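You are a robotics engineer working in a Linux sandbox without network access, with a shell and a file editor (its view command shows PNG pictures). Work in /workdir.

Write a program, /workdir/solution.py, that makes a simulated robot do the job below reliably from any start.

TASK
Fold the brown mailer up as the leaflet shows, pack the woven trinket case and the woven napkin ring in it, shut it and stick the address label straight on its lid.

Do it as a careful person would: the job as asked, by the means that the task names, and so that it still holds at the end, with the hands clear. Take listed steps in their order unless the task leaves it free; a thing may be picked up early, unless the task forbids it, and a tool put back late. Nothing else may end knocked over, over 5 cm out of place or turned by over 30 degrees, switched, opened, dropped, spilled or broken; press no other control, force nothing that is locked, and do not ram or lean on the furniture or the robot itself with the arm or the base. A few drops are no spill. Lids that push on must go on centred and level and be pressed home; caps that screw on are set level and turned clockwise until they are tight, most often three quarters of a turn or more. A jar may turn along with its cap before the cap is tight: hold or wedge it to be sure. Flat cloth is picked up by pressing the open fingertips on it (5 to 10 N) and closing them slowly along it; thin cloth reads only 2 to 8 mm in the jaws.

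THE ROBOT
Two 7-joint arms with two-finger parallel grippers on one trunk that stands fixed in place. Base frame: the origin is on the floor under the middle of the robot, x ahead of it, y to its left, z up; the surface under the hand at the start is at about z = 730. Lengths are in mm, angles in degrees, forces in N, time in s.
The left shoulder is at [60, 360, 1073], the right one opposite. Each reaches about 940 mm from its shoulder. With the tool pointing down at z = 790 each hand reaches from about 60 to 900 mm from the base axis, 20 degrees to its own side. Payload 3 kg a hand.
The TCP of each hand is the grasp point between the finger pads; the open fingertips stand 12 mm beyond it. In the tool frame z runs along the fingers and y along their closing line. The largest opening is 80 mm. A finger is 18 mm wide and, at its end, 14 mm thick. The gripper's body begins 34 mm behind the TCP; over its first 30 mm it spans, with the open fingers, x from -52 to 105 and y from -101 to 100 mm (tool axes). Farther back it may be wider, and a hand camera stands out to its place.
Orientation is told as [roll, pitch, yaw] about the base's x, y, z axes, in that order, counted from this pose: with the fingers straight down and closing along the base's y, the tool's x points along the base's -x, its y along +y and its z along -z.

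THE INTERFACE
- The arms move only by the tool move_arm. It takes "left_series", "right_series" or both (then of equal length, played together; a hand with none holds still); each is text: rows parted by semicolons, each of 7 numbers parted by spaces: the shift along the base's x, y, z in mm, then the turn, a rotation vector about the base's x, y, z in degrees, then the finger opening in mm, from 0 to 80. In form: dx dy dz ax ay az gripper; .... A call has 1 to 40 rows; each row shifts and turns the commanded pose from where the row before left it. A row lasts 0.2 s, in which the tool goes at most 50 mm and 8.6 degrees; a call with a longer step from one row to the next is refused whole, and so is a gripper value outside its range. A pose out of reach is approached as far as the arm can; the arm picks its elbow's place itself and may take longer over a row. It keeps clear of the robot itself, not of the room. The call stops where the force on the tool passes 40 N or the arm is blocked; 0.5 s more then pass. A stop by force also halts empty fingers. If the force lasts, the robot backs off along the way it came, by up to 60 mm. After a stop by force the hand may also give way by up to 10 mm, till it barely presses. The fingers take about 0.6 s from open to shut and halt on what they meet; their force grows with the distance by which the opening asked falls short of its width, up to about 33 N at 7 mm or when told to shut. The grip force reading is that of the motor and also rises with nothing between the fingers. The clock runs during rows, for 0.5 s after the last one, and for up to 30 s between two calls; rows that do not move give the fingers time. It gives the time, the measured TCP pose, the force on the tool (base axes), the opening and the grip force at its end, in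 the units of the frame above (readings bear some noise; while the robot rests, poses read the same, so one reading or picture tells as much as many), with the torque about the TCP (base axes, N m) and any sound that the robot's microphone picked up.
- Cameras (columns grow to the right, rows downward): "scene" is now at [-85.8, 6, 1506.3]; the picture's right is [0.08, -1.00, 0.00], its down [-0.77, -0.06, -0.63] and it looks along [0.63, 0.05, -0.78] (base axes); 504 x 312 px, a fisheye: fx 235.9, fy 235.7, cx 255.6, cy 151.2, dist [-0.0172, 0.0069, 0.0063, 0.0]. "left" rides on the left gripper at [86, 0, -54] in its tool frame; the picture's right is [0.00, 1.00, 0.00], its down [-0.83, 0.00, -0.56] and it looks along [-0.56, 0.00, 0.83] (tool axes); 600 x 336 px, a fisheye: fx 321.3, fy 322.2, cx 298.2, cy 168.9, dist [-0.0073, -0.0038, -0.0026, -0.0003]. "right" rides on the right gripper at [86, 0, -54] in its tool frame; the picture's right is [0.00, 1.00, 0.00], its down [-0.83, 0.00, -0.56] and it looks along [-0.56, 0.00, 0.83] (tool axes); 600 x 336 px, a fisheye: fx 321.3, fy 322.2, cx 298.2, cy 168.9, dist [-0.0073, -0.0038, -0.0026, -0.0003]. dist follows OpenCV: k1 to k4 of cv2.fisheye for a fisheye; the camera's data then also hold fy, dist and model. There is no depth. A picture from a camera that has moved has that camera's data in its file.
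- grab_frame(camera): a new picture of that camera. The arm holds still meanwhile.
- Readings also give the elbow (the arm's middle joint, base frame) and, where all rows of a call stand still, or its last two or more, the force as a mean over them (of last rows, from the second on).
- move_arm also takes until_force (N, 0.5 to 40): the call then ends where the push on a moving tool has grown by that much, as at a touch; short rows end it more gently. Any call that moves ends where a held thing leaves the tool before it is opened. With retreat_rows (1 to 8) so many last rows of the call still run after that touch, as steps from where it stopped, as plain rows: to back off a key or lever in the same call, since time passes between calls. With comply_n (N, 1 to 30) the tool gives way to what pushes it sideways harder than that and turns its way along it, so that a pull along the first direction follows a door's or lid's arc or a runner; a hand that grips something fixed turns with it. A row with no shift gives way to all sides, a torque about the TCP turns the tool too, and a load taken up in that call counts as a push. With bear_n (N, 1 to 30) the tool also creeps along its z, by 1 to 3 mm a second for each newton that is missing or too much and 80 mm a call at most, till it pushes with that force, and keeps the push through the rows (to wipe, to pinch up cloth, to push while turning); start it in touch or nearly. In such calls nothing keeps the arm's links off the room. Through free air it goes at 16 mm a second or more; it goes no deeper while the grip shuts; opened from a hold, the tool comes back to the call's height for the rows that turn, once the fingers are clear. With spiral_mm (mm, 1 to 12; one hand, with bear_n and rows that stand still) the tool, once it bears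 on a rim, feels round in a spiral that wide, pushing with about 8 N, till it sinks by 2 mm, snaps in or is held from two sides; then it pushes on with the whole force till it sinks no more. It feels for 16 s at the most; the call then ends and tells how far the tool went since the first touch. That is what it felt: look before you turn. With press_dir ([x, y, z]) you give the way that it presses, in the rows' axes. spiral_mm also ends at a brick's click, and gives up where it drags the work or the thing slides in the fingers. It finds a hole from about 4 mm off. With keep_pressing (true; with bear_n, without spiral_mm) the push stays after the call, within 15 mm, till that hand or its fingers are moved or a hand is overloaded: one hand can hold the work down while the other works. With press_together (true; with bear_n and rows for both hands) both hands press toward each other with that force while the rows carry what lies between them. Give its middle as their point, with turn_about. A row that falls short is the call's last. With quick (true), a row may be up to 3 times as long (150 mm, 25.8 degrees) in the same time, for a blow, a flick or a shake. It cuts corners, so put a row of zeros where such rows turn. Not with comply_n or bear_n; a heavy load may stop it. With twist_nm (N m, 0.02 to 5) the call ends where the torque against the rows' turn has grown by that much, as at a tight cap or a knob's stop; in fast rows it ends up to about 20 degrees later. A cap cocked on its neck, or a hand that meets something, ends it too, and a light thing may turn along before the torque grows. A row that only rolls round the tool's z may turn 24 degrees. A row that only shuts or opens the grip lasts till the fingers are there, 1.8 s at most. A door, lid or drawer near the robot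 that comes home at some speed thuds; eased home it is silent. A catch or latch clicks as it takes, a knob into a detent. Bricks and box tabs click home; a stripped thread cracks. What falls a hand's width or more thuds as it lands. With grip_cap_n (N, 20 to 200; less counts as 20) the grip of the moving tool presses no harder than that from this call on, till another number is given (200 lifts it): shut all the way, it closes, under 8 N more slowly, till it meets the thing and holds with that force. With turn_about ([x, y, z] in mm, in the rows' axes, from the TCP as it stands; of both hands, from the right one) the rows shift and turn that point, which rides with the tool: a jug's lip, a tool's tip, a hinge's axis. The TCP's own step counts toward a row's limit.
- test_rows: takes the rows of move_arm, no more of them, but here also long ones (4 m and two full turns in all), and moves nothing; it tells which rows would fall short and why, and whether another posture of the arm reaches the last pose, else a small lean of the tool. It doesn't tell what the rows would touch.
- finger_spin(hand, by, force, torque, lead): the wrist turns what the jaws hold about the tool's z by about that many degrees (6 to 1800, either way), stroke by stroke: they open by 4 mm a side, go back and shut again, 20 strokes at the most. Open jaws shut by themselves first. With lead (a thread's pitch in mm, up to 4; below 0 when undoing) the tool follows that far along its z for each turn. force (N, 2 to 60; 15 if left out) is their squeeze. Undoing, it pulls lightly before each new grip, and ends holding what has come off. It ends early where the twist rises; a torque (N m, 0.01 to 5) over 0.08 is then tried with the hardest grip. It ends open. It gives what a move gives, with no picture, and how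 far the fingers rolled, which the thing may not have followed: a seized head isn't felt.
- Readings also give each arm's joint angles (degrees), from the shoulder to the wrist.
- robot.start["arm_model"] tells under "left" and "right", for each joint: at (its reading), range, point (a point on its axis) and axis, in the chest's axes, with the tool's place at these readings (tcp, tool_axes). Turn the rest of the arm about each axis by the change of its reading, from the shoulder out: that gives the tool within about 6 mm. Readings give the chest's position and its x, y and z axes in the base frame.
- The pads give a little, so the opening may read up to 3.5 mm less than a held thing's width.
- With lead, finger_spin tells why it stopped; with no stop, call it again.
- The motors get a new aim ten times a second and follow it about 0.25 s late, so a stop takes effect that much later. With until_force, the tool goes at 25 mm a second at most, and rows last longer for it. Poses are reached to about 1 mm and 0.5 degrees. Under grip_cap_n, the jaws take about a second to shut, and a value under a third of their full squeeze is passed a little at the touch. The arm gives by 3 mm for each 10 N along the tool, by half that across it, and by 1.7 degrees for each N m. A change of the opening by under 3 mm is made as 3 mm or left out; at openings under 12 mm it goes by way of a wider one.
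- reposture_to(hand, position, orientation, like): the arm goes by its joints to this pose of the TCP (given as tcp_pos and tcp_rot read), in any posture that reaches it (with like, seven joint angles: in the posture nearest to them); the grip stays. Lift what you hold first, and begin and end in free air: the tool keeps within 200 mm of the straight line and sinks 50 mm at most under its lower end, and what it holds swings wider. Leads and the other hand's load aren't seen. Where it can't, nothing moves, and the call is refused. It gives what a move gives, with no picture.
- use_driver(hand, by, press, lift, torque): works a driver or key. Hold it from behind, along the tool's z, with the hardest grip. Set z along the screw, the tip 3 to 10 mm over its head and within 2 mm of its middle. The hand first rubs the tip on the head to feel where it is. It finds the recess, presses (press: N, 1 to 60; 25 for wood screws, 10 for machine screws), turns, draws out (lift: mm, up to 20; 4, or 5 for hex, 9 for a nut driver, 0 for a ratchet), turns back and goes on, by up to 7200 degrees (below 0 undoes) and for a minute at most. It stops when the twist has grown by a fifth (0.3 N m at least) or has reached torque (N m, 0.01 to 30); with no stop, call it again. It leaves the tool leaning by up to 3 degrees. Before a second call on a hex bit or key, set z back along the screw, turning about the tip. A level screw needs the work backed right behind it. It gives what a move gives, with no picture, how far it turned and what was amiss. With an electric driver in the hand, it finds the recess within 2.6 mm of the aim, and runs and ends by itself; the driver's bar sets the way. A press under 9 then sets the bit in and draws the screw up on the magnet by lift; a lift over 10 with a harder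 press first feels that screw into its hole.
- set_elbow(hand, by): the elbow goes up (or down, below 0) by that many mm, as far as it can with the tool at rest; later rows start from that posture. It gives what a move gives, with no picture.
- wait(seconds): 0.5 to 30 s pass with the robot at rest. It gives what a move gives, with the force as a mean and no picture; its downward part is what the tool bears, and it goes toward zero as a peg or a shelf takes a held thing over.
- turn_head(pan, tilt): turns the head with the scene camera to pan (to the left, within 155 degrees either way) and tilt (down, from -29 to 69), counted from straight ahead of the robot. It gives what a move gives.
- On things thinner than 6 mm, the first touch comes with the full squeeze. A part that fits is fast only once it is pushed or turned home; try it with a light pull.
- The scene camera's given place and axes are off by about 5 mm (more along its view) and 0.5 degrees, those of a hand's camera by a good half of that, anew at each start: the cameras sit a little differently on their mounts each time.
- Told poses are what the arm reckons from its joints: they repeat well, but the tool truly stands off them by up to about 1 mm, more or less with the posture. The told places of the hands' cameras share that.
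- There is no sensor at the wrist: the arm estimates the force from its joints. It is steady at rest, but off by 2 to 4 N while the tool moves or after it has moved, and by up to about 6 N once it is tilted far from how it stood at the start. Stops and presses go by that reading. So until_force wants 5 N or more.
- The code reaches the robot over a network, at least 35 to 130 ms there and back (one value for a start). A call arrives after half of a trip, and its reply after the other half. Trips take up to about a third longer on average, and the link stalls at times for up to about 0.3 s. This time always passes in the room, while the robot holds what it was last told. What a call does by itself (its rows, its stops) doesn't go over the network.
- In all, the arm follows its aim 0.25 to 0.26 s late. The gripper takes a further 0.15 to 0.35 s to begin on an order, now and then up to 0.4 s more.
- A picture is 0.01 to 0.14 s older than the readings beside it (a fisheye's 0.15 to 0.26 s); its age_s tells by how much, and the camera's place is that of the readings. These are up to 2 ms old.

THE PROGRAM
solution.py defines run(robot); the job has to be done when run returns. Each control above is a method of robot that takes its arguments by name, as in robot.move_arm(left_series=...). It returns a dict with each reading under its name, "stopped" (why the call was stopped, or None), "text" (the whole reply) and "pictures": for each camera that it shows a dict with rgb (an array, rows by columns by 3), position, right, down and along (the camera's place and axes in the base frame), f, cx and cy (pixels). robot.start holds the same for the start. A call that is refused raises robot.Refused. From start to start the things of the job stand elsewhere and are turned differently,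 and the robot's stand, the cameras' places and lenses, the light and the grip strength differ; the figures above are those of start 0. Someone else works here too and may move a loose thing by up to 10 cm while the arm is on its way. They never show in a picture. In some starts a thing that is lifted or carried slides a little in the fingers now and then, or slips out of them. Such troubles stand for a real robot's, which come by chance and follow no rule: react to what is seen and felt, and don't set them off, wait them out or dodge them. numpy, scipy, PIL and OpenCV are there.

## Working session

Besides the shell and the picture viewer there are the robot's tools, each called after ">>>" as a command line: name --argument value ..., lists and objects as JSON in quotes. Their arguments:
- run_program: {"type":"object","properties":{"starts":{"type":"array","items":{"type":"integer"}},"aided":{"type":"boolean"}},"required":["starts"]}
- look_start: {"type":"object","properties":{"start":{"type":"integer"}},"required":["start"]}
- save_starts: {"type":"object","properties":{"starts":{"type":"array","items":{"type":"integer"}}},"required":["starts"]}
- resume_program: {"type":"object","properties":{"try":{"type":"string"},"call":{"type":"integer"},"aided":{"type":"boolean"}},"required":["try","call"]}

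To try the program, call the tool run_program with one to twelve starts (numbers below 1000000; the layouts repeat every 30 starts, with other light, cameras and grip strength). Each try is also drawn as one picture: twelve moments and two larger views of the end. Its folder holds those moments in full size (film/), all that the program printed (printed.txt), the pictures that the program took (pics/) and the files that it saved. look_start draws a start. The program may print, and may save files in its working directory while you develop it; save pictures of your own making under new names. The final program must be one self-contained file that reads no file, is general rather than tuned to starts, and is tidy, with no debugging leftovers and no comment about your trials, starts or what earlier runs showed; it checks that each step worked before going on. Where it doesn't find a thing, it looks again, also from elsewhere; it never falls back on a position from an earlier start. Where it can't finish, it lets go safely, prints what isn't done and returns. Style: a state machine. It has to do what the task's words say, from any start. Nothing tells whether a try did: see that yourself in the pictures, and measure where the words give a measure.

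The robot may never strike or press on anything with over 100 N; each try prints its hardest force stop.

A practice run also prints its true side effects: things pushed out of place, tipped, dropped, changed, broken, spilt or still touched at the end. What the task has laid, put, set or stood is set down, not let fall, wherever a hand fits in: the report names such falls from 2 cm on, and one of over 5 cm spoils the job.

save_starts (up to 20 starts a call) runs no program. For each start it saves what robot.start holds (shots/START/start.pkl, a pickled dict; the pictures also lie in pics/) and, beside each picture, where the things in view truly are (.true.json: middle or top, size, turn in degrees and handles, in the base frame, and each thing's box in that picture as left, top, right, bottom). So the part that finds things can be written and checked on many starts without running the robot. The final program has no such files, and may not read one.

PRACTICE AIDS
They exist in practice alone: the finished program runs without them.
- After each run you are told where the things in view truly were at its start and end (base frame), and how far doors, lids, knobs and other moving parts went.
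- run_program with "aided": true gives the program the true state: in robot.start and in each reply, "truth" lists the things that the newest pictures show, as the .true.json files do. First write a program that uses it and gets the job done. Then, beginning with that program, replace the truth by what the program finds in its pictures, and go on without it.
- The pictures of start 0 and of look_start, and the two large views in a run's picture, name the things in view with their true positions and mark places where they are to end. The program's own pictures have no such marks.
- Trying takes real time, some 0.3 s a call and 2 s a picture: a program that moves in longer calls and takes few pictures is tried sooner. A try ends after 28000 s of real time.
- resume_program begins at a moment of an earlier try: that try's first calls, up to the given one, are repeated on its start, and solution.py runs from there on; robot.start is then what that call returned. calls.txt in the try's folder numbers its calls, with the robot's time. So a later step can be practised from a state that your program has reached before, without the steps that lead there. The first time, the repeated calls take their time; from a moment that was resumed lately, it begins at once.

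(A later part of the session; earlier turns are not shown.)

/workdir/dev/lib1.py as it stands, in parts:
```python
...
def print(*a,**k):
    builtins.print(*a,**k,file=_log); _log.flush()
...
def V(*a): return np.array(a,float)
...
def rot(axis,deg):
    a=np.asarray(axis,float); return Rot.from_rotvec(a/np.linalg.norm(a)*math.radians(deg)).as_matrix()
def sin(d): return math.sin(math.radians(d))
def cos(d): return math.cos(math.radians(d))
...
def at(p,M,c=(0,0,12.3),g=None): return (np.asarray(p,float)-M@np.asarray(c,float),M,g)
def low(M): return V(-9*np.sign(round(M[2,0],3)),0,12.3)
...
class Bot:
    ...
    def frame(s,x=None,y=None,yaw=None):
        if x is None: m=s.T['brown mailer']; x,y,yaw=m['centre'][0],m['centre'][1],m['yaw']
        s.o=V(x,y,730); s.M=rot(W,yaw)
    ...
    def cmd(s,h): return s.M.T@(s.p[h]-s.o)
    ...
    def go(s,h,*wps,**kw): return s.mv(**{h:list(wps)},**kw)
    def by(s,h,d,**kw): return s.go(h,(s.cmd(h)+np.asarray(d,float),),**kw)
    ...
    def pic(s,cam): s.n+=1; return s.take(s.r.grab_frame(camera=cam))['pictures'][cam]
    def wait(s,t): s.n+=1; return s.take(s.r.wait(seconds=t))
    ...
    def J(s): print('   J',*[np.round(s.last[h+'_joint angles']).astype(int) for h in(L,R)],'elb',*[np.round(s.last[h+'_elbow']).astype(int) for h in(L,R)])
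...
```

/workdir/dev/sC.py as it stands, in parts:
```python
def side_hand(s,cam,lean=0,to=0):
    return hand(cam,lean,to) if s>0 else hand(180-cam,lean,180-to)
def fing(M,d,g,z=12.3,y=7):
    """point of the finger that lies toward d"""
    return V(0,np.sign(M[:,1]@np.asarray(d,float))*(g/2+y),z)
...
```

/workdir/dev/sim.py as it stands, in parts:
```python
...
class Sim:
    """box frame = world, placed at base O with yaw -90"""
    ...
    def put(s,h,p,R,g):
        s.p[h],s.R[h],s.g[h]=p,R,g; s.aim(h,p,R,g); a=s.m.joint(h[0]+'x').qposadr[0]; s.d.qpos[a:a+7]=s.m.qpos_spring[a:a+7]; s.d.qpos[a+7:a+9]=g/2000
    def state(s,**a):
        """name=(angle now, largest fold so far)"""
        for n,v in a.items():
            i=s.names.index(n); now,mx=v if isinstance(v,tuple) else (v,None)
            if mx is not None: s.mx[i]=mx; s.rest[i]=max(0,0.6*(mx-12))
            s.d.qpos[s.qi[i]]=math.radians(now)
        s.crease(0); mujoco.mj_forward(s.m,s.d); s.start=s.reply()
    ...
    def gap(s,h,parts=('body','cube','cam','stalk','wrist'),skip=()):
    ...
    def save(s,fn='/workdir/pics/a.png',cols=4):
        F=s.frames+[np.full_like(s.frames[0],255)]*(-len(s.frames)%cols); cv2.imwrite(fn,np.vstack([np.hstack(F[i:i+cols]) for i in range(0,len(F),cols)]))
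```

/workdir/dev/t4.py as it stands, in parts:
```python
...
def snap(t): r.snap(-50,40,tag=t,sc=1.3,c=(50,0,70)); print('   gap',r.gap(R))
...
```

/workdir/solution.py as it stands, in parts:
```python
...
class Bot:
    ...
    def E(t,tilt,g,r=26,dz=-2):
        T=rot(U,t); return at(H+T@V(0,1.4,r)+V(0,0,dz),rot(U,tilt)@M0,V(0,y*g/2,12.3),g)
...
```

```bash
cd /workdir; ./dev/L 220
```

```text
18:44:05
== 048_start0
2 t271 out l[-172.3   19.6  211.7] F[ 0  2 -1] r[160.5  52.3 140.7] F[-2 -2  1] | 504 -24 731 -89 0  back=90 Lwing=100 tuck=91
4 t273 both out l[-159.4    6.9  211.7] F[0 1 0] r[216.    7.7 181. ] F[-1 -1  1] | 504 -24 731 -89 0  Lwing=100 tuck=91
7 t277 open l[ -0.6  31.3 135.4] F[0 0 0] r[215.9   7.8 181. ] F[-1  0  1] | 504 -24 731 -89 0  back=90 front=90 Lwing=100 tuck=91
    []
8 t279 palm l[  0.4  27.4 124.9] F[0 3 6] r[215.9   7.7 181.1] F[-1  0  1] | 504 -24 732 -89 0  back=90 front=90 Lwing=100 tuck=91
9 t280 70 l[  0.5   8.4 122.4] F[-3  5 12] r[215.8   7.6 181.1] F[-1  0  1] | 504 -24 731 -89 0  back=91 front=90 Lwing=100 lid=10 tuck=91
   !! ['stopped in row 5 (left hand): the force on the tool passed its limit at 43 N (the readings are from after the stop); the commanded pose is now the measured one'] [ -1.7  33.7  43.1 118.7 -40.9  38.9 -19.7]
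10 t282 ABORT l[  1.9   3.2 123.1] F[-3  0 11] r[215.9   7.7 181. ] F[ 0 -1  1] | 484 -25 732 -89 1  back=91 front=90 Lwing=100 lid=6.0 tuck=94
aborted
```

```bash
cd /workdir/dev; cat > sD.py <<'EOF'
def wingpose(s,g,u=58,z=95,v=None,vh=53,lam=58):
    M=rot(W,3*s)@side_hand(s,0,lam,0)
    return at((s*u,(vh+2 if v is None else v)-max(g,6)/2,z),M,g=g)
def wingin(b,h,s,snap,vh=53.5,lam=58,g=40,zp=95):
    m=V(s,1,1); M=rot(W,3*s)@side_hand(s,0,lam,0); c=fing(M,-Vv,g)
    P=lambda a,r=34:at(m*V(82+r*cos(a),vh-r*sin(a),np.interp(a,[30,100],[106,zp+5])),M,c,g)
    p=P(-32,40)
    wps=[(p[0]+m*V(70,0,60),side_hand(s,0,30,0),g),(p[0]+m*V(50,0,10),M,g),p]
    b.go(h,*wps); b.S('behind'); snap('behind')
    b.go(h,*[P(a) for a in(-15,0,15,30,45,60,75,90,105,118)],step=10); b.S('118'); snap('118')
    b.go(h,*[wingpose(s,0)]*5); b.S('pinch %.1f'%b.last[h+'_finger_gap']); snap('pinch')
def wingout(b,h,s,snap):
    Q=lambda *a,**k:wingpose(s,*a,**k)
    b.go(h,Q(15,v=58),Q(25,v=62),Q(32,v=62),Q(32,62,v=60),Q(32,75,99,v=60),Q(32,110,105,v=60),Q(32,150,135,v=60),step=15); b.S('out'); snap('out')
def tucksweep(b,h,s,snap,vh=53.5,zh=158,u=10,g=44):
    M0=side_hand(s,0); H=V(s*u,vh,zh); y=np.sign(M0[1,1])*-1
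    T=lambda a,r,c:at(H+rot(U,a)@V(0,1.4,r),M0,V(0,y*(g/2+c),12.3),g)
    p=T(-25,44,14)
    wps=[(p[0]+V(s*120,0,20),M0,g),(p[0]+V(0,0,10),),p]
    b.go(h,*wps); b.S('behind'); snap('behind')
    b.go(h,*[T(a,42,14) for a in(-10,0,10,20,30,45,60,75,90)],step=8); b.S('90'); snap('90')
    b.go(h,T(105,30,0),T(120,33,0),T(135,36,0),T(145,37,0),step=8); b.S('145'); snap('145')
    b.go(h,*[at((s*u,vh-5,126),M0,g=0)]*5); b.S('pinch %.1f'%b.last[h+'_finger_gap']); snap('pinch')
def palmon(b,h,s,snap,vh=53.5,u=10):
    M0=side_hand(s,0); E=lambda v,z,g:at((s*u,v-g/2,z),M0,g=g)
    b.go(h,E(62,126,30),E(70,126,50),E(76,126,70),*[E(vh+25,126,80)]*3,E(vh+25,117,80),step=8)
    b.go(h,E(vh+25,113,80),E(vh+25,110,80),step=3); b.S('palm')
def shutlid(b,h,s,snap,vh=53.5,u=10):
    M0=side_hand(s,0); E=lambda v,z,g:at((s*u,v-g/2,z),M0,g=g); z0=b.cmd(h)[2]-12.3
    palm=lambda t:E(vh+25-99.7*sin(t),z0-99.7*(1-cos(t)),80)
    tip=lambda t,g,d=2,r=48:E(vh-r*sin(t)+1.4*cos(t),58.4+r*cos(t)+1.4*sin(t)-d,g)
    def S(t): b.S(t+' g%.0f'%b.last[h+'_finger_gap'],hs=[h]); snap(t)
    b.go(h,*[palm(t) for t in range(0,16,3)]); S('15')
    b.go(h,*[palm(t) for t in range(18,31,3)]); S('30')
    b.go(h,*[tip(t,g) for t,g in((33,76),(36,72),(39,68),(42,64),(45,60))]); S('45')
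    b.go(h,*[tip(t,g) for t,g in((47,56),(49,52),(51,48),(53,45),(55,45),(55,45))]); S('55')
    b.go(h,*[tip(t,g) for t,g in((58,45),(61,48),(64,48),(67,51),(70,51),(73,51))]); S('73')
    b.go(h,*[tip(73,g) for g in(58,65,72,80,80,80)]); S('wide')
    b.go(h,*[tip(t,80,3) for t in(76,79,82,85,88,90)]); S('90')
    b.go(h,tip(90,80,5),tip(90,80,7)); S('press')
    b.wait(3); S('wait')
    b.by(h,(0,0,12),step=3); S('eased')
    b.by(h,(0,0,70),step=10); S('up')
EOF
cat > e43.py <<'EOF'
def main(b):
    b.frame(491.5,-37,-89); no=lambda t:0
    b.g[L]=0
    b.by(R,(90,0,40))
    wingin(b,R,1,no)
    b.by(R,(0,0,-2))
    b.go(L,(None,None,40)); b.by(L,(-12,0,70)); b.by(L,(-110,0,70)); b.S('free')
    wingin(b,L,-1,no)
    wingout(b,L,-1,no)
    b.go(L,at((-190,70,200),side_hand(-1,0,15,0)))
    tucksweep(b,L,-1,no)
    palmon(b,L,-1,no)
    wingout(b,R,1,no)
    b.go(R,at((220,20,170),side_hand(1,0,15,0)))
    shutlid(b,L,-1,no)
    b.by(L,(-150,0,30))
    b.wait(5)
    b.pic('scene'); b.S('end')
EOF
cat lib1.py sB.py sC.py sD.py e43.py > ../solution.py
```

```text
(no output)
```

>>> resume_program --try "042_start0" --call 105 --aided true

```text
start 0: the program ran to its end; ended at 273 s after 26 calls; force stops 1, the hardest at 43 N; side effects: order box lid is still touched; order box flap is still touched; picture: runs/049_start0/film.png
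truly, at the start (base frame, mm): brown mailer middle [410.0, -30.0, 731.0], turned -84.0 degrees; woven trinket case middle [421.0, 275.0, 741.0], turned -167.0 degrees; brown mailer inside top [414.0, -30.0, 733.0], turned -84.0 degrees; woven napkin ring middle [534.0, 216.0, 740.0], turned 26.0 degrees; address label middle [689.0, -242.0, 805.0], turned -92.0 degrees; label feeder middle [732.0, -243.0, 767.0], turned -92.0 degrees; brown mailer right lid wing middle [578.0, -116.0, 731.0], turned to 0.0 degrees (shut 90.0, open 0.0); brown mailer right back ear middle [499.0, -134.0, 731.0], turned to 0.0 degrees (shut 90.0, open 0.0); brown mailer right inner wall middle [429.0, -214.0, 731.0], turned to -0.0 degrees (shut 90.0, open 0.0); brown mailer right wall top middle [425.0, -183.0, 731.0], turned to -0.0 degrees (shut 90.0, open 0.0); brown mailer right outer wall middle [422.0, -152.0, 731.0], turned to -0.0 degrees (shut 90.0, open 0.0); brown mailer lid middle [567.0, -14.0, 731.0], turned to -0.0 degrees (shut 90.0, open 0.0); brown mailer tuck flap middle [642.0, -6.0, 731.0], turned to -0.0 degrees (shut 90.0, open 0.0); brown mailer back wall middle [489.0, -22.0, 731.0], turned to -0.0 degrees (shut 90.0, open 0.0); brown mailer right front ear middle [343.0, -150.0, 731.0], turned to -0.0 degrees (shut 90.0, open 0.0); brown mailer left lid wing middle [557.0, 88.0, 731.0], turned to 0.0 degrees (shut 90.0, open 0.0)
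truly, at the end (base frame, mm): brown mailer middle [479.0, -36.0, 732.0], turned -89.0 degrees; woven trinket case middle [421.0, 275.0, 741.0], turned -167.0 degrees; brown mailer inside top [483.0, -36.0, 733.0], turned -89.0 degrees; woven napkin ring middle [520.0, 206.0, 740.0], turned 21.0 degrees; address label middle [689.0, -242.0, 805.0], turned -92.0 degrees; brown mailer tuck flap middle [468.0, -36.0, 869.0], turned to 94.1 degrees (shut 90.0, open 0.0); brown mailer lid middle [510.0, -35.0, 834.0], turned to 22.2 degrees (shut 90.0, open 0.0); brown mailer left lid wing middle [489.0, 46.0, 827.0], turned to 90.9 degrees (shut 90.0, open 0.0); brown mailer right lid wing middle [493.0, -113.0, 827.0], turned to 103.4 degrees (shut 90.0, open 0.0); brown mailer back wall middle [530.0, -35.0, 760.0], turned to 91.3 degrees (shut 90.0, open 0.0); brown mailer left wall top middle [478.0, 54.0, 789.0], turned to 87.7 degrees (shut 90.0, open 0.0); brown mailer front wall middle [428.0, -37.0, 760.0], turned to 89.5 degrees (shut 90.0, open 0.0); brown mailer right wall top middle [482.0, -126.0, 789.0], turned to 91.3 degrees (shut 90.0, open 0.0); brown mailer left outer wall middle [477.0, 58.0, 761.0], turned to 89.5 degrees (shut 90.0, open 0.0); brown mailer left front ear middle [448.0, 54.0, 759.0], turned to 89.4 degrees (shut 90.0, open 0.0); brown mailer right inner wall middle [481.0, -122.0, 761.0], turned to 87.9 degrees (shut 90.0, open 0.0)
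truly, parts that move: brown mailer right lid wing turns from 90 (shut) to 0 (open) degrees: 0 at the start, 0 to 103.4 on the way, 103.4 at the end; brown mailer right back ear turns from 90 (shut) to 0 (open) degrees: 0 at the start, 0 to 0 on the way, 0 at the end; brown mailer right inner wall turns from 90 (shut) to 0 (open) degrees: -0 at the start, -0 to 87.9 on the way, 87.9 at the end; brown mailer right wall top turns from 90 (shut) to 0 (open) degrees: -0 at the start, -0 to 91.9 on the way, 91.3 at the end; brown mailer right outer wall turns from 90 (shut) to 0 (open) degrees: -0 at the start, -0 to 89.5 on the way, 89.5 at the end; brown mailer lid turns from 90 (shut) to 0 (open) degrees: -0 at the start, -1.9 to 31.5 on the way, 22.2 at the end; brown mailer tuck flap turns from 90 (shut) to 0 (open) degrees: -0 at the start, -0 to 155.9 on the way, 94.1 at the end; brown mailer back wall turns from 90 (shut) to 0 (open) degrees: -0 at the start, -0 to 91.4 on the way, 91.3 at the end
```

```bash
cd /workdir; ./dev/L 220
```

```text
18:49:02
== 049_start0
2 t226 behind l[-70.5 -53.1  28.9] F[-1  1 -2] r[125.  102.5 111.9] F[-1 -2  2] | 491 -37 733 -89 2  back=89 front=88
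3 t229 118 l[-70.9 -52.5  29. ] F[-2  3 -1] r[ 76.1  51.  105.9] F[ 1 -2  2] | 493 -36 734 -88 2  back=90 front=89 lid=-1.9
4 t231 pinch 5.0 l[-70.6 -53.   28.9] F[-1  3 -1] r[ 69.3  53.1 101. ] F[ 1 -4  3] | 492 -36 732 -88 0  back=89 front=87
8 t235 free l[-192.4  -52.2  168.5] F[ 0  1 -2] r[ 68.7  53.9 100.3] F[-1 -3  7] | 492 -35 732 -89 1  back=89 front=89
9 t238 behind l[-125.2  102.4  112.1] F[-3  1 -2] r[ 68.7  53.9 100.3] F[-1 -3  9] | 493 -35 732 -89 1  back=89 front=89
10 t240 118 l[-75.8  51.1 106.6] F[-3 -1 -1] r[ 69.3  54.1 100.1] F[-1 -2  8] | 493 -35 732 -89 1  back=89 Lwing=134
11 t242 pinch 5.8 l[-69.2  53.1 101. ] F[-1  2 -1] r[ 68.4  53.2 100.2] F[ 1 -4  7] | 494 -34 731 -89 0  back=90 Lwing=172
12 t246 out l[-160.1   44.5  141.2] F[-1  1 -3] r[ 68.4  53.5 100.2] F[-1 -3  8] | 495 -34 732 -90 0  back=90 front=89 Lwing=91
14 t250 behind l[ -9.6 108.2 209.5] F[0 0 0] r[ 68.5  53.  100.2] F[ 0 -2  8] | 495 -34 732 -90 0  back=90 front=89 Lwing=91
15 t253 90 l[-10.   46.3 173.7] F[-2  0  4] r[ 68.5  53.  100. ] F[-1 -1  9] | 494 -34 733 -89 1  back=90 front=89 Lwing=91 lid=3.1 tuck=84
16 t255 145 l[ -9.4  50.6 142.7] F[ 0 -2  4] r[ 68.5  53.1 100. ] F[0 0 9] | 494 -34 732 -89 1  back=90 front=89 Lwing=91 lid=2.2 tuck=140
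17 t257 pinch 15.8 l[-10.3  46.9 139. ] F[-2  0  4] r[68.6 52.8 99.9] F[-2 -2  5] | 495 -34 732 -90 0  back=90 front=89 Lwing=91 tuck=156
19 t261 palm l[ -9.7  38.3 125.2] F[-1  0  6] r[68.6 52.9 99.9] F[-2 -1  5] | 495 -34 732 -90 0  back=90 front=89 Lwing=91 tuck=89
20 t264 out l[ -9.6  38.2 125.2] F[0 1 5] r[161.   44.8 140.8] F[-4 -2  1] | 495 -34 732 -90 0  back=90 front=89 Lwing=91 tuck=90
22 t267 15 g80 l[-10.   12.9 121.7] F[-1  3  5] | 495 -34 731 -90 0  back=91 front=89 Lwing=91 lid=13 tuck=90
23 t269 30 g80 l[ -9.9 -11.1 111. ] F[-2  1  8] | 492 -34 731 -90 0  back=91 front=89 Lwing=91 lid=28 tuck=85
24 t270 45 g63 l[ -9.5 -10.1 109.4] F[-3 -2 16] | 486 -35 732 -89 0  back=91 front=90 Lwing=91 lid=30 tuck=85
   !! off left [-10.   -7.5  97.4] [ -9.3  -5.  110.7] [6.4, 30.6, 35.4, 121.5, -33.3, 35.1, -23.7]
25 t272 55 g59 l[ -9.3  -5.  110.7] F[-8 -3 30] | 487 -35 734 -89 3  back=91 front=90 Lwing=91 lid=32 tuck=88
   !! ['stopped in row 4 (left hand): the force on the tool passed its limit at 43 N (the readings are from after the stop); the commanded pose is now the measured one'] [  7.6  28.9  34.3 122.9 -35.1  33.4 -21.3]
26 t273 ABORT l[ -8.2  -7.5 115.9] F[-4 -1 14] r[223.7  20.2 181.3] F[ 0 -1  1] | 479 -36 732 -89 0  back=91 front=90 Lwing=91 lid=22 tuck=94
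aborted
```

```bash
cd /workdir/dev; cat sim.py; sed -n 1,60p kin.py; cat cam.py
```

```text
"""My own rough offline model of the blank and two floating hands (for path planning only)."""
import numpy as np, mujoco, cv2, math
from scipy.spatial.transform import Rotation as Rot
from scipy.spatial import ConvexHull
T=1.4
def f(*a): return ' '.join('%.6f'%(x/1000) for x in np.ravel(a))
meshes=[];POLY={}
def conv(name,pts,rgba='.7 .55 .35 1',extra=''):
    pts=np.array(pts,float); POLY[name]=pts
    lo,hi=pts.min(0),pts.max(0)
    if len(pts)==8 and all(np.all(np.isclose(p,lo)|np.isclose(p,hi)) for p in pts):
        return f'<geom name="{name}" type="box" pos="{f((lo+hi)/2)}" size="{f((hi-lo)/2)}" rgba="{rgba}" {extra}/>'
    meshes.append(f'<mesh name="{name}" vertex="{f(pts)}"/>')
    return f'<geom name="{name}" type="mesh" mesh="{name}" rgba="{rgba}" {extra}/>'
def box(x,y,z): return [(a,b,c) for a in x for b in y for c in z]
def plate(name,poly,rgba='.7 .55 .35 1'): return conv(name,[(u,v,w) for u,v in poly for w in(-T,T)],rgba,'density="180" friction="0.45" priority="1" ')
def rect(u0,u1,v0,v1): return [(u0,v0),(u1,v0),(u1,v1),(u0,v1)]
LEN={}
def panel(name,pos,axis,poly,L,kids='',rgba='.7 .55 .35 1',lim=(-5,140)):
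    LEN[name]=L
    return f'<body name="{name}"><joint name="{name}" pos="{f(pos[0],pos[1],0)}" axis="{axis[0]} {axis[1]} 0" range="{lim[0]} {lim[1]}" armature="2e-5" damping="{L*2e-5}" frictionloss="{L*1.4e-4}" solreffriction="0.004 1" solimpfriction=".99 .999 .001"/>{plate(name,poly,rgba)}{kids}</body>'
WING=[(82,202.5),(129,186),(129,154),(123,141),(114,129),(102,119),(88,112),(82,112)]
def build(items=False):
    meshes.clear()
    def ear(s,t): return panel('LR'[s>0]+('back' if t>0 else 'front')+'Ear',(90*s,0),(0,-s),[(s*u,t*v) for u,v in[(90,53.5),(137.5,53.5),(137.5,92),(112,107),(90,107)]],54,rgba='.8 .45 .3 1',lim=(-5,175))
    def side(s):
        n='LR'[s>0]
        inner=panel(n+'inner',(157.1*s,0),(0,-s),[(157.1*s,48.5),(211.5*s,45.5),(211.5*s,-45.5),(157.1*s,-48.5)],97,rgba='.6 .65 .35 1')
        top=panel(n+'top',(150.3*s,0),(0,-s),rect(150.3*s,157.1*s,-49,49),98,inner,rgba='.5 .4 .6 1')
        return panel(n+'outer',(93.3*s,0),(0,-s),rect(93.3*s,150.3*s,-53,53),103,top,rgba='.75 .65 .4 1')
    def wing(s): return panel('LR'[s>0]+'wing',(82*s,0),(0,-s),[(s*u,v) for u,v in WING],90,rgba='.8 .45 .3 1')
    tuck=panel('tuck',(0,208.2),(1,0),[(-77,208.2),(77,208.2),(77,238),(71,252),(57,258),(-57,258),(-71,252),(-77,238)],154,rgba='.6 .65 .35 1')
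    lid=panel('lid',(0,108.5),(1,0),rect(-82,82,108.5,208.2),164,tuck+wing(1)+wing(-1),rgba='.75 .65 .4 1')
    back=panel('back',(0,51.5),(1,0),rect(-90,90,51.5,108.5),180,lid+ear(1,1)+ear(-1,1))
    front=panel('front',(0,-51.5),(-1,0),rect(-90,90,-108.5,-51.5),180,ear(1,-1)+ear(-1,-1))
    blank=f'<body name="floor" pos="0 0 0.0014"><freejoint name="floor"/>{plate("floor",rect(-93.3,93.3,-51.5,51.5),".6 .47 .3 1")}{front}{back}{side(1)}{side(-1)}</body>'
    def hand(h):
        n=h[0]; wh='.9 .9 .9 1' if n=='r' else '.7 .8 .95 1'; e='mass="0" friction="0.6"'
        fing=''
        for k,s in enumerate((1,-1)):
            fing+=f'<body name="{n}f{k}" gravcomp="1"><inertial pos="0 0 0" mass="0.1" diaginertia="1e-4 1e-4 1e-4"/><joint name="{n}f{k}" type="slide" axis="0 {s} 0" range="0 0.04" damping="200" armature="1"/>'
            fing+=conv(f'{n}pad{k}',box((-9,9),(0,8*s),(-5.7,12.3)),'.15 .15 .15 1','mass="0" friction="1.0" priority="2" condim="4"')
            fing+=conv(f'{n}fin{k}',box((-9,9),(8*s,14*s),(12.2,))+box((-10,10),(8*s,26*s),(-34,))+box((-10,10),(26*s,),(-22,)),wh,e)+'</body>'
        g=conv(n+'body',box((-20,20),(-101,100),(-34,))+box((-31,31),(-101,100),(-60,-95)),wh,e)
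        g+=conv(n+'cube',box((-52,0),(-22,22),(-36,-75)),'.5 .5 .5 1',e)
        g+=conv(n+'cam',box((62,105),(-22,22),(-50,-95)),'.2 .2 .3 1',e)+conv(n+'stalk',box((0,70),(-12,12),(-75,-105)),'.2 .2 .3 1',e)
        g+=conv(n+'wrist',[(r*math.cos(a),r*math.sin(a),z) for a in np.arange(8)*math.pi/4 for r,z in((45,-95),(58,-150),(58,-290))],wh,e)
        j=''.join(f'<joint name="{n}{a}" type="slide" axis="{ax}" stiffness="3400" damping="380"/>' for a,ax in zip('xyz',('1 0 0','0 1 0','0 0 1')))
        return f'<body name="{h}" gravcomp="1">{j}<joint name="{n}b" type="ball" stiffness="60" damping="6.5"/><inertial pos="0 0 0" mass="2" diaginertia=".02 .02 .02"/>{g}{fing}</body>'
    w=blank+hand('left')+hand('right')+conv('table',box((-600,600),(-400,500),(-30,0)),'.85 .85 .8 1','friction="0.45"')
    act=''.join(f'<position name="{n}{k}" joint="{n}f{k}" kp="9400" forcerange="-33 33"/>' for n in'lr' for k in(0,1))
    eq=''.join(f'<joint joint1="{n}f0" joint2="{n}f1" solref="0.004 1"/>' for n in'lr')
    ex=''.join(f'<exclude body1="{n}f0" body2="{n}f1"/>' for n in'lr')
    return f'<mujoco><option timestep="0.001" integrator="implicitfast" cone="elliptic" impratio="10"/><default><geom solref="0.003 1" solimp=".97 .995 .0005"/><joint solreflimit="0.003 1" solimplimit=".98 .999 .001"/></default><asset>{"".join(meshes)}</asset><worldbody>{w}</worldbody><actuator>{act}</actuator><equality>{eq}</equality><contact>{ex}</contact></mujoco>'
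R0=np.diag([-1.,1.,-1.]); HS=('left','right')
class Refused(Exception): pass
class Sim:
    """box frame = world, placed at base O with yaw -90"""
    Refused=Refused
    def __init__(s,O=(520,0,730),edge=None):
        s.m=m=mujoco.MjModel.from_xml_string(build()); s.d=d=mujoco.MjData(m)
        if edge is not None: m.geom('table').pos[1]+=(edge+400)/1000; POLY['table'][:,1]+=edge+400
        s.O=np.array(O,float); s.B=Rot.from_euler('z',-90,degrees=True).as_matrix()
        s.names=list(LEN); s.qi=np.array([m.joint(n).qposadr[0] for n in s.names]); s.ji=np.array([m.joint(n).id for n in s.names]); s.L=np.array([LEN[n] for n in s.names])
        s.mx=np.zeros(len(s.L)); s.rest=s.mx.copy(); s.p={};s.R={};s.g={}; s.hits={}; s.frames=[]
        for h,y in zip(HS,(300,-300)): s.put(h,np.array([560,y,1000.]),R0,80)
        s.crease(0); mujoco.mj_forward(m,d); s.start=s.reply()
    def put(s,h,p,R,g):
        s.p[h],s.R[h],s.g[h]=p,R,g; s.aim(h,p,R,g); a=s.m.joint(h[0]+'x').qposadr[0]; s.d.qpos[a:a+7]=s.m.qpos_spring[a:a+7]; s.d.qpos[a+7:a+9]=g/2000
    def state(s,**a):
        """name=(angle now, largest fold so far)"""
        for n,v in a.items():
            i=s.names.index(n); now,mx=v if isinstance(v,tuple) else (v,None)
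            if mx is not None: s.mx[i]=mx; s.rest[i]=max(0,0.6*(mx-12))
            s.d.qpos[s.qi[i]]=math.radians(now)
        s.crease(0); mujoco.mj_forward(s.m,s.d); s.start=s.reply()
    def aim(s,h,p,R,g):
        a=s.m.joint(h[0]+'x').qposadr[0]; s.m.qpos_spring[a:a+3]=s.B.T@(p-s.O)/1000; s.m.qpos_spring[a+3:a+7]=Rot.from_matrix(s.B.T@R).as_quat()[[3,0,1,2]]
        k=2*HS.index(h); s.d.ctrl[k:k+2]=g/2000 if g>0 else -0.004
    def crease(s,dt):
        q=np.degrees(s.d.qpos[s.qi]); s.mx=np.maximum(s.mx,q)
        s.rest=np.maximum(s.rest,0.5*(q-12)); s.rest+=np.maximum(0,0.6*(q-12)-s.rest)*dt/2.5
        M=s.L*(0.00145+0.0006*np.exp(-np.maximum(s.mx-20,0)/25))
        k=np.minimum(s.L*0.017/180,M/np.maximum(s.mx-0.55*np.maximum(s.mx-12,0),1))
        s.m.jnt_stiffness[s.ji]=k*180/math.pi; s.m.qpos_spring[s.qi]=np.radians(s.rest)
    def ang(s): return dict(zip(s.names,np.degrees(s.d.qpos[s.qi])))
    def force(s,h):
        a=s.m.joint(h[0]+'x').dofadr[0]; return s.B@s.d.qfrc_constraint[a:a+3]
    def run(s,t,fn=None):
        n=max(1,round(t/0.02))
        for i in range(n):
            if fn: fn((i+1)/n)
            s.crease(0.02); mujoco.mj_step(s.m,s.d,20)
            if i%3==0:
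                for a,b in s.d.contact.geom:
                    a,b=s.m.geom(a).name,s.m.geom(b).name
                    if a[1:] in('body','cube','cam','stalk','wrist') or b[1:] in('body','cube','cam','stalk','wrist'): s.hits[a+'-'+b]=1
    def pose(s,h): b=s.d.body(h); return s.O+s.B@b.xpos*1000, s.B@b.xmat.reshape(3,3)
    def reply(s,stopped=None):
        r=dict(stopped=stopped,clock=s.d.time,pictures={'left':0,'right':0,'scene':0},text='clock'+('\nHIT '+' '.join(s.hits) if s.hits else '')+('\n'+stopped if stopped else '')); s.hits={}
        for h in HS:
            p,R=s.pose(h); r[h+'_tcp_pos']=p; r[h+'_tcp_rot']=Rot.from_matrix(R@R0).as_euler('xyz',degrees=True); r[h+'_wrist_force']=s.force(h)
            r[h+'_finger_gap']=s.d.joint(h[0]+'f0').qpos[0]*2000; r[h+'_joint angles']=[]; r[h+'_elbow']=[0,0,0]; r[h+'_grasp_force']=abs(s.d.actuator_force[2*HS.index(h)]); r[h+'_torque']=np.zeros(3)
        p,R=s.pose('floor')
        r['truth']=[dict(name='brown mailer',centre=p,yaw=math.degrees(math.atan2(R[1,0],R[0,0])),tilt=round(math.degrees(math.acos(min(1,R[2,2])))))]+[dict(name=n,now=a) for n,a in s.ang().items()]
        return r
    def grab_frame(s,camera): return s.reply()
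    def wait(s,seconds): s.run(seconds); return s.reply()
    def move_arm(s,left_series=None,right_series=None,until_force=None,bear_n=None,quick=False,**kw):
        rows={h:np.array([[float(x) for x in r.split()] for r in t.split(';')]) for h,t in zip(HS,(left_series,right_series)) if t}
        f0={h:s.force(h) for h in HS}; stop=None
        for i in range(len(next(iter(rows.values())))):
            a={h:(s.p[h].copy(),s.R[h].copy(),s.g[h]) for h in rows}
            dur=0.2
            if until_force: dur=max(0.2,max(np.linalg.norm(v[i,:3]) for v in rows.values())/25)
            if all(not v[i,:6].any() and v[i,6]!=a[h][2] for h,v in rows.items()): dur=0.8
            def fn(t):
                nonlocal stop
                if stop: return
                for h,v in rows.items():
                    s.p[h]=a[h][0]+v[i,:3]*t; s.R[h]=Rot.from_rotvec(v[i,3:6]*t,degrees=True).as_matrix()@a[h][1]; s.g[h]=v[i,6]
                    if bear_n:
                        z=s.R[h][:,2]; dz=z*np.clip((bear_n+s.force(h)@z)*2,-16,16)*0.02; a[h][0][:]+=dz
                    s.aim(h,s.p[h],s.R[h],s.g[h])
                    if until_force and np.linalg.norm(s.force(h)-f0[h])>until_force: stop='touch'
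                for h in HS:
                    if np.linalg.norm(s.force(h))>40: stop='stopped: force passed its limit '+h
            s.run(dur,fn)
            if stop: break
        if stop:
            for h in HS if 'limit' in stop else rows: s.p[h],s.R[h]=s.pose(h); s.aim(h,s.p[h],s.R[h],s.g[h])
        s.run(0.5); return s.reply(stop)
    def cloud(s,n):
        if n not in s.C:
            P=POLY[n]; h=ConvexHull(P); pts=[]
            for t in h.simplices:
                for i in range(3):
                    a,b=P[t[i]],P[t[i-1]]; pts.append(np.linspace(a,b,int(np.linalg.norm(a-b)/4)+2))
            s.C[n]=(np.unique(np.round(np.vstack(pts),1),axis=0),np.unique(np.round(h.equations,4),axis=0),int(s.m.geom(n).bodyid[0]))
        return s.C[n]
    C={}
    def gap(s,h,parts=('body','cube','cam','stalk','wrist'),skip=()):
        names=[n for n in POLY if n not in skip and n!='table' and (n[0]!=h[0] or n=='lid')]
        tf=lambda n:s.cloud(n)[0]@s.d.xmat[s.cloud(n)[2]].reshape(3,3).T+s.d.xpos[s.cloud(n)[2]]*1000
        Q=[tf(n) for n in names]; idx=np.repeat(np.arange(len(Q)),[len(q) for q in Q]); Q=np.vstack(Q); best=(99,'')
        for p in parts:
            P,E,b=s.cloud(h[0]+p); q=(Q-s.d.xpos[b]*1000)@s.d.xmat[b].reshape(3,3); near=np.nonzero(np.all((q>P.min(0)-30)&(q<P.max(0)+30),1))[0]
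            if len(near):
                d=(q[near]@E[:,:3].T+E[:,3]).max(1); i=d.argmin(); best=min(best,(round(float(d[i]),1),p+'-'+names[idx[near[i]]]))
            best=min(best,(round(float(tf(h[0]+p)[:,2].min()),1),p+'-table'))
        return best
    def draw(s,az=-60,el=30,c=(0,20,70),sc=1.1,size=(400,330),tag='',hide=()):
        az,el=math.radians(az),math.radians(el); e=np.array([math.cos(az)*math.cos(el),math.sin(az)*math.cos(el),math.sin(el)]); x=np.array([-math.sin(az),math.cos(az),0]); y=np.cross(x,e); Wd,H=size
        im=np.full((H,Wd,3),255,np.uint8); zb=np.full((H,Wd),-1e9); ids=np.zeros((H,Wd),int); X,Y=np.meshgrid(np.arange(Wd),np.arange(H)); k=0
        for n,P in POLY.items():
            if any(n.startswith(t) for t in hide) and n!='lid': continue
            g=s.m.geom(n); b=s.d.body(int(g.bodyid[0])); Q=P@b.xmat.reshape(3,3).T+b.xpos*1000-c; Q=np.c_[Q@x*sc+Wd/2,Q@y*sc+H/2,Q@e*sc]; hull=ConvexHull(Q)
            for tri,eq in zip(hull.simplices,hull.equations):
                if eq[2]<1e-3: continue
                mk=np.zeros((H,Wd),np.uint8); cv2.fillConvexPoly(mk,np.round(Q[tri,:2]*8).astype(np.int32),1,shift=3); i=np.nonzero(mk)
                z=np.minimum(-(eq[0]*i[1]+eq[1]*i[0]+eq[3])/eq[2],Q[tri,2].max()); ok=z>zb[i]; i=(i[0][ok],i[1][ok]); zb[i]=z[ok]
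                im[i]=np.clip(g.rgba[2::-1]*255*(0.6+0.4*abs(eq[:3]@[.35,-.55,.75])),0,255); ids[i]=g.id+1
        ed=(ids!=np.roll(ids,1,0))|(ids!=np.roll(ids,1,1)); im[ed]=im[ed]*0.4
        cv2.putText(im,tag,(4,14),0,0.45,(0,0,200),1); return im
    def snap(s,*a,**k): s.frames.append(s.draw(*a,**k))
    def save(s,fn='/workdir/pics/a.png',cols=4):
        F=s.frames+[np.full_like(s.frames[0],255)]*(-len(s.frames)%cols); cv2.imwrite(fn,np.vstack([np.hstack(F[i:i+cols]) for i in range(0,len(F),cols)]))
import numpy as np, pickle
from lib0 import *
S=pickle.load(open('/workdir/shots/0/start.pkl','rb'))
AM=S['arm_model']; CH=np.array([0,0,1073.])
def rod(a,t):
    K=np.array([[0,-a[2],a[1]],[a[2],0,-a[0]],[-a[1],a[0],0]]); return np.eye(3)+np.sin(t)*K+(1-np.cos(t))*K@K
def fk(h,q):
    m=AM[h]; R=np.eye(3); t=np.zeros(3); ax=[];pt=[]
    for i in range(7):
        a=np.array(m['axis'][i]);a/=np.linalg.norm(a); p=np.array(m['point'][i])+CH
        ax.append(R@a); pt.append(R@p+t)
        Ri=rod(a,np.radians(q[i]-m['at'][i])); t=t+R@(p-Ri@p); R=R@Ri
    return R@(np.array(m['tcp'])+CH)+t, R@np.array(m['tool_axes']).T, np.array(ax), np.array(pt)
def ik(h,p,Rt,q0=None,it=150):
    m=AM[h]; rg=np.array(m['range']); q=np.array(m['at'] if q0 is None else q0,float)
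    for k in range(it):
        P,R,ax,pt=fk(h,q)
        e=np.r_[(p-P)/1000,Rot.from_matrix(Rt@R.T).as_rotvec()*0.3]
        J=np.vstack([np.cross(ax,(P-pt)/1000).T,ax.T*0.3])
        Ji=J.T@np.linalg.inv(J@J.T+1e-5*np.eye(6))
        lo=(q-rg[:,0]);hi=(rg[:,1]-q)
        g=(np.exp(-lo/12)-np.exp(-hi/12))*0.3; g[2]-=np.radians(q[2])*0.01; g[4]-=np.radians(q[4])*0.01
        dq=Ji@e; n=np.abs(dq).max(); dq*=min(1,0.2/(n+1e-9))
        dq+= (np.eye(7)-Ji@J)@g*(1 if k<it-8 else 0)
        q=np.clip(q+np.degrees(dq),rg[:,0],rg[:,1])
    P,R,ax,pt=fk(h,q)
    err=np.linalg.norm(p-P)+np.degrees(np.linalg.norm(Rot.from_matrix(Rt@R.T).as_rotvec()))
    return q,err,np.minimum(q-rg[:,0],rg[:,1]-q).min(),pt
if __name__=='__main__':
    np.set_printoptions(precision=0,suppress=True)
    print(fk('right',[124.3, 51.4, -47.2, 169.3, -0.1, -32.9, 85.7])[0])
    for x in(320,400,480,560,640):
        for nm,z,cam in [('down',(0,0,-1),(0,-1,0)),('in30',(0,.5,-.87),(0,1,0)),('in30c',(0,.5,-.87),(0,-1,0)),('in60',(0,.87,-.5),(0,1,0)),('in90',(0,1,0),(0,0,1)),('fw30',(.5,0,-.87),(-1,0,0)),('fw45',(.7,0,-.7),(1,0,0)),('bk45',(-.7,0,-.7),(-1,0,0))]:
            q=None
            for s in(0.3,0.6,1):
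                Rt=tool(z,cam); rv=Rot.from_matrix(Rt@rpy(0,0,90).T).as_rotvec(); 
                q,e,m,pt=ik('right',V(x,-80,760),Rot.from_rotvec(rv*s).as_matrix()@rpy(0,0,90),q,60)
            print(x,nm,q,'err %.0f margin %.0f'%(e,m),pt[3])
import numpy as np, cv2, json
def load(f):
    c=json.load(open(f[:-4]+'.json')); c['rgb']=cv2.imread(f)[...,::-1].copy()
    for k in('position','right','down','along','dist'): c[k]=np.array(c[k],float)
    return c
def project(c,P):
    d=np.asarray(P,float)-c['position']; x=d@c['right'];y=d@c['down'];z=d@c['along']
    r=np.hypot(x,y)+1e-9; th=np.arctan2(r,z); k=c['dist']; t2=th*th
    td=th*(1+t2*(k[0]+t2*(k[1]+t2*(k[2]+t2*k[3]))))
    td=np.where(th>1.35,10,td)
    return np.stack([c['cx']+c['f']*td*x/r,c['cy']+c['fy']*td*y/r],-1)
def ray(c,uv):
    uv=np.asarray(uv,float); x=(uv[...,0]-c['cx'])/c['f'];y=(uv[...,1]-c['cy'])/c['fy']; td=np.hypot(x,y)+1e-12; th=td.copy();k=c['dist']
    for i in range(8):
        t2=th*th; th=td/(1+t2*(k[0]+t2*(k[1]+t2*(k[2]+t2*k[3]))))
    s=np.sin(th)/td
    return (x*s)[...,None]*c['right']+(y*s)[...,None]*c['down']+np.cos(th)[...,None]*c['along']
def onz(c,uv,z):
    d=ray(c,uv); return c['position']+d*((z-c['position'][2])/d[...,2])[...,None]
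def rect(c,o,ex,ey,ur,vr,s):
    u=np.arange(ur[0],ur[1],1/s);v=np.arange(vr[1],vr[0],-1/s)
    P=np.asarray(o,float)+u[None,:,None]*np.asarray(ex)+v[:,None,None]*np.asarray(ey)
    m=project(c,P).astype(np.float32)
    return cv2.remap(c['rgb'],m[...,0],m[...,1],cv2.INTER_CUBIC)
def grid(im,ur,vr,s,st=20):
    im=im.copy()
    for u in range(int(np.ceil(ur[0]/st))*st,int(ur[1]),st):
        x=int((u-ur[0])*s); im[:,x]=im[:,x]*0.7+np.array([0,0,255])*0.3; cv2.putText(im,str(u),(x+1,10),0,0.35,(255,0,0),1)
    for v in range(int(np.ceil(vr[0]/st))*st+st,int(vr[1]),st):
        y=int((vr[1]-v)*s); im[y]=im[y]*0.7+np.array([0,0,255])*0.3; cv2.putText(im,str(v),(1,y-1),0,0.35,(255,0,0),1)
    return im
```

```bash
cd /workdir/dev; cat >> sD.py <<'EOF'
def edgepose(s,t,d=0,vh=53.5,u=20,g=None):
    r=101.2-d
    return at((s*u,vh-r*sin(t),58.4+r*cos(t)),side_hand(s,0),g=g)
def tipson(b,h,s,snap,vh=53.5,u=10):
    M0=side_hand(s,0); E=lambda v,z,g:at((s*u,v-g/2,z),M0,g=g)
    b.go(h,E(62,126,30),E(68,126,50),E(70,126,70),*[E(70,126,78)]*2,E(70,175,78),step=25)
    b.go(h,*[edgepose(s,0,-12,g=0)]*4,edgepose(s,0,0),edgepose(s,0,3),step=8); b.S('on edge')
def guide(s,v,z=72,u=48,yaw=-30,lam=42):
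    M=side_hand(s,yaw,lam,yaw); return at((s*u,v,z),M,V(0,np.sign(M[1,1])*14,12.3),0)
def shutlid(b,h,s,snap):
    o=L if h==R else R
    def S(t): b.S(t); snap(t)
    P=lambda t,d=3:edgepose(s,t,d)
    b.go(o,guide(-s,-110,130,130),guide(-s,-85,76))
    b.go(h,*[P(t) for t in range(0,31,3)]); S('30')
    b.go(h,*[P(t) for t in range(33,55,3)]); S('54')
    b.go(o,guide(-s,-65),guide(-s,-42),step=5); S('guided')
    b.go(h,*[P(t,2) for t in range(56,69,2)]); S('68')
    b.go(o,guide(-s,-80,76),guide(-s,-110,110,130)); S('away')
    b.go(h,*[P(t,1) for t in range(70,91,2)]); S('90')
    b.by(h,(0,0,-4),step=2); S('press')
    b.wait(4); S('wait')
    b.by(h,(0,0,12),step=3); S('eased')
    b.by(h,(0,0,70),step=10); S('up')
EOF
cat > t7.py <<'EOF'
import sim
for f in('lib1','sB','sC','sD'): exec(open(f+'.py').read())
S=sim.Sim(); 
S.state(front=(89,150),back=(90,150),lid=(54,54),tuck=(91,160),Lwing=(100,172),Rwing=(100,172),LfrontEar=(90,160),RfrontEar=(90,160),LbackEar=(90,160),RbackEar=(90,160),Louter=(90,160),Router=(90,160),Ltop=(90,160),Rtop=(90,160),Linner=(90,160),Rinner=(90,160))
b=Bot(S); b.frame(520,0,-90)
import mujoco
for t in(54,68):
  for yaw,lam,u in((-30,42,48),(-40,40,45),(-45,35,40),(-25,45,52)):
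    S.state(lid=(t,t),tuck=(105,160))
    for h,(p,M,g) in((L,edgepose(-1,t)),(R,guide(1,-42,u=u,yaw=yaw,lam=lam))): S.put(h,b.o+b.M@p,b.M@M,0)
    mujoco.mj_forward(S.m,S.d); print(t,yaw,lam,S.gap(R),S.gap(L))
    if yaw==-30: S.snap(az=-120,el=15,c=(0,-20,90),sc=1.3); S.snap(az=180,el=5,c=(0,-20,90),sc=1.3)
S.save()
EOF
python3 t7.py
```

```text
54 -30 42 (-3.1, 'body-lid') (14.7, 'cube-rcube')
54 -40 40 (-1.6, 'body-lid') (7.8, 'cube-rcube')
54 -45 35 (-5.6, 'body-lbody') (-1.7, 'body-rbody')
54 -25 45 (-1.5, 'body-lid') (21.5, 'cube-rcube')
68 -30 42 (-0.7, 'cube-lcube') (1.9, 'cube-rcube')
68 -40 40 (-7.7, 'body-lbody') (-4.7, 'body-rbody')
68 -45 35 (-20.3, 'body-lbody') (-11.2, 'body-rbody')
68 -25 45 (6.1, 'cube-lcube') (5.5, 'cube-rcube')
```

```bash
cd /workdir/dev; cat > t7.py <<'EOF'
import sim, itertools
for f in('lib1','sB','sC','sD'): exec(open(f+'.py').read())
S=sim.Sim(); 
S.state(front=(89,150),back=(90,150),lid=(54,54),tuck=(91,160),Lwing=(100,172),Rwing=(100,172),LfrontEar=(90,160),RfrontEar=(90,160),LbackEar=(90,160),RbackEar=(90,160),Louter=(90,160),Router=(90,160),Ltop=(90,160),Rtop=(90,160),Linner=(90,160),Rinner=(90,160))
b=Bot(S); b.frame(520,0,-90)
import mujoco
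def edgepose(s,t,d=0,vh=53.5,u=35,g=None,lam=22):
    r=101.2-d; M=side_hand(s,0,lam,0)
    return at((s*u,vh-r*sin(t),58.4+r*cos(t)),M,low(M),g=g)
res=[]
for cam,lam,to,u in itertools.product((0,-20,-40,-60,-90),(25,35,45,52),(0,-20,-40,-60),(35,50)):
    if lam*sin(-to)>26: continue
    M=side_hand(1,cam,lam,to); C=[V(x,y,12.3) for x in(-9,9) for y in(-14,14)]; c=max(C,key=lambda c:(M@c)[1]-1e-3*(M@c)[2])
    out=[]
    for t in(55,68):
        S.state(lid=(t,t),tuck=(105,160))
        for h,(p,N,g) in((L,edgepose(-1,t)),(R,at((u,-42,74),M,c))): S.put(h,b.o+b.M@p,b.M@N,0)
        mujoco.mj_forward(S.m,S.d); out.append(S.gap(R))
    res.append((min(out),cam,lam,to,u,round(74+min((M@(x-c))[2] for x in C))))
for r in sorted(res)[::-1][:25]: print(r)
EOF
python3 t7.py
```

```text
((5.4, 'body-lid'), -20, 25, -60, 50, 61)
((5.4, 'body-lid'), -40, 25, -60, 50, 63)
((5.2, 'cube-tuck'), -40, 52, -20, 50, 61)
((4.9, 'body-lid'), -40, 45, -20, 50, 62)
((4.3, 'cube-lcube'), 0, 25, -60, 50, 64)
((3.9, 'body-Rwing'), -20, 52, -20, 50, 60)
((2.6, 'cube-tuck'), -60, 35, -20, 50, 66)
((2.3, 'body-tuck'), 0, 25, -40, 50, 66)
((2.3, 'body-lid'), -20, 25, -60, 35, 61)
((2.1, 'cube-lcube'), 0, 25, -60, 35, 64)
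((2.1, 'body-tuck'), 0, 35, -40, 35, 64)
((1.9, 'body-lid'), 0, 35, -40, 50, 64)
((1.9, 'body-lid'), -20, 35, -40, 50, 59)
((1.9, 'body-lid'), -40, 35, -40, 50, 64)
((1.8, 'cube-lid'), -60, 45, -20, 50, 64)
((1.7, 'cube-lid'), -60, 52, -20, 50, 63)
((1.7, 'cube-lid'), -90, 52, -20, 50, 69)
((1.4, 'body-lbody'), -60, 35, -40, 50, 64)
((0.6, 'body-lid'), -20, 25, -40, 50, 63)
((0.6, 'body-lid'), -40, 25, -40, 50, 66)
((-0.1, 'cube-lid'), -90, 45, -20, 50, 70)
((-0.3, 'body-lid'), 0, 52, -20, 50, 66)
((-0.9, 'body-lid'), -20, 45, -20, 50, 61)
((-1.1, 'cube-lcube'), 0, 25, -40, 35, 66)
((-1.5, 'body-lid'), 0, 25, -20, 35, 70)
```

```bash
cd /workdir/dev; cat >> sD.py <<'EOF'
def tuckpinch(b,h,s,snap,vh=53.5,zh=158,u=10,g=44):
    M0=side_hand(s,0); H=V(s*u,vh,zh); y=np.sign(M0[1,1])*-1
    T=lambda a,r,c:at(H+rot(U,a)@V(0,1.4,r),M0,V(0,y*(g/2+c),12.3),g)
    b.go(h,T(105,30,0),T(120,33,0),T(135,36,0),T(145,37,0),step=8); b.S('145'); snap('145')
    b.go(h,*[at((s*u,vh-2,125),M0,g=0)]*5); b.S('pinch %.1f'%b.last[h+'_finger_gap']); snap('pinch')
    b.wait(3)
def shutlid(b,h,s,snap,vh=53.5,u=10,r=64.5,rho=24):
    M0=side_hand(s,0); y=np.sign(M0[1,1]); H=V(s*u,vh,58.4)
    def G(t,p,g,d=0): return at(H+rot(U,t)@V(0,1.4,r)-V(0,0,d),rot(U,p)@M0,V(0,y*max(g,7)/2,12.3),g)
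    def lead(w): return [(a[0],a[1],c[2]) for a,c in zip(w,w[1:]+w[-1:])]
    def S(t): b.S(t+' g%.0f'%b.last[h+'_finger_gap'],hs=[h]); snap(t)
    b.go(h,*[G(t,t,0) for t in range(0,rho+1,3)]); S('24'); b.J()
    b.go(h,*lead([G(t,rho,g) for t,g in((25,0),(26,13),(27,16),(29,19),(31,22),(33,25),(36,28),(39,31),(42,34),(45,34))])); S('45')
    b.go(h,*[G(t,rho,34) for t in range(47,58,2)]); S('57')
    b.go(h,*[G(t,rho,34) for t in range(59,70,2)]); S('69')
    b.go(h,*lead([G(69+i*0.7,p,g) for i,(p,g) in enumerate(((24,34),(21,38),(18,42),(15,46),(12,50),(9,54),(6,58),(3,62),(0,62)))])); S('75')
    b.go(h,*[G(t,0,62,1) for t in range(76,91,2)]); S('90')
    b.by(h,(0,0,-4),step=2); S('press')
    b.wait(4); S('wait')
    b.by(h,(0,0,12),step=3); S('eased')
    b.by(h,(0,0,70),step=10); S('up')
EOF
cat > e44.py <<'EOF'
def main(b):
    b.frame(491.5,-37,-89); no=lambda t:0
    b.g[R]=0; b.g[L]=44
    b.by(L,(0,0,-4))
    wingout(b,R,1,no)
    b.go(R,at((220,20,170),side_hand(1,0,15,0)))
    tuckpinch(b,L,-1,no)
    shutlid(b,L,-1,no)
    b.by(L,(-150,0,30))
    b.wait(5)
    b.pic('scene'); b.S('end')
EOF
cat lib1.py sB.py sC.py sD.py e44.py > ../solution.py; sed -n 118,122p ../runs/049_start0/calls.txt
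```

```text
118 247.4 s move_arm
119 249.9 s move_arm
120 253.3 s move_arm
121 255.1 s move_arm
122 256.6 s move_arm
```

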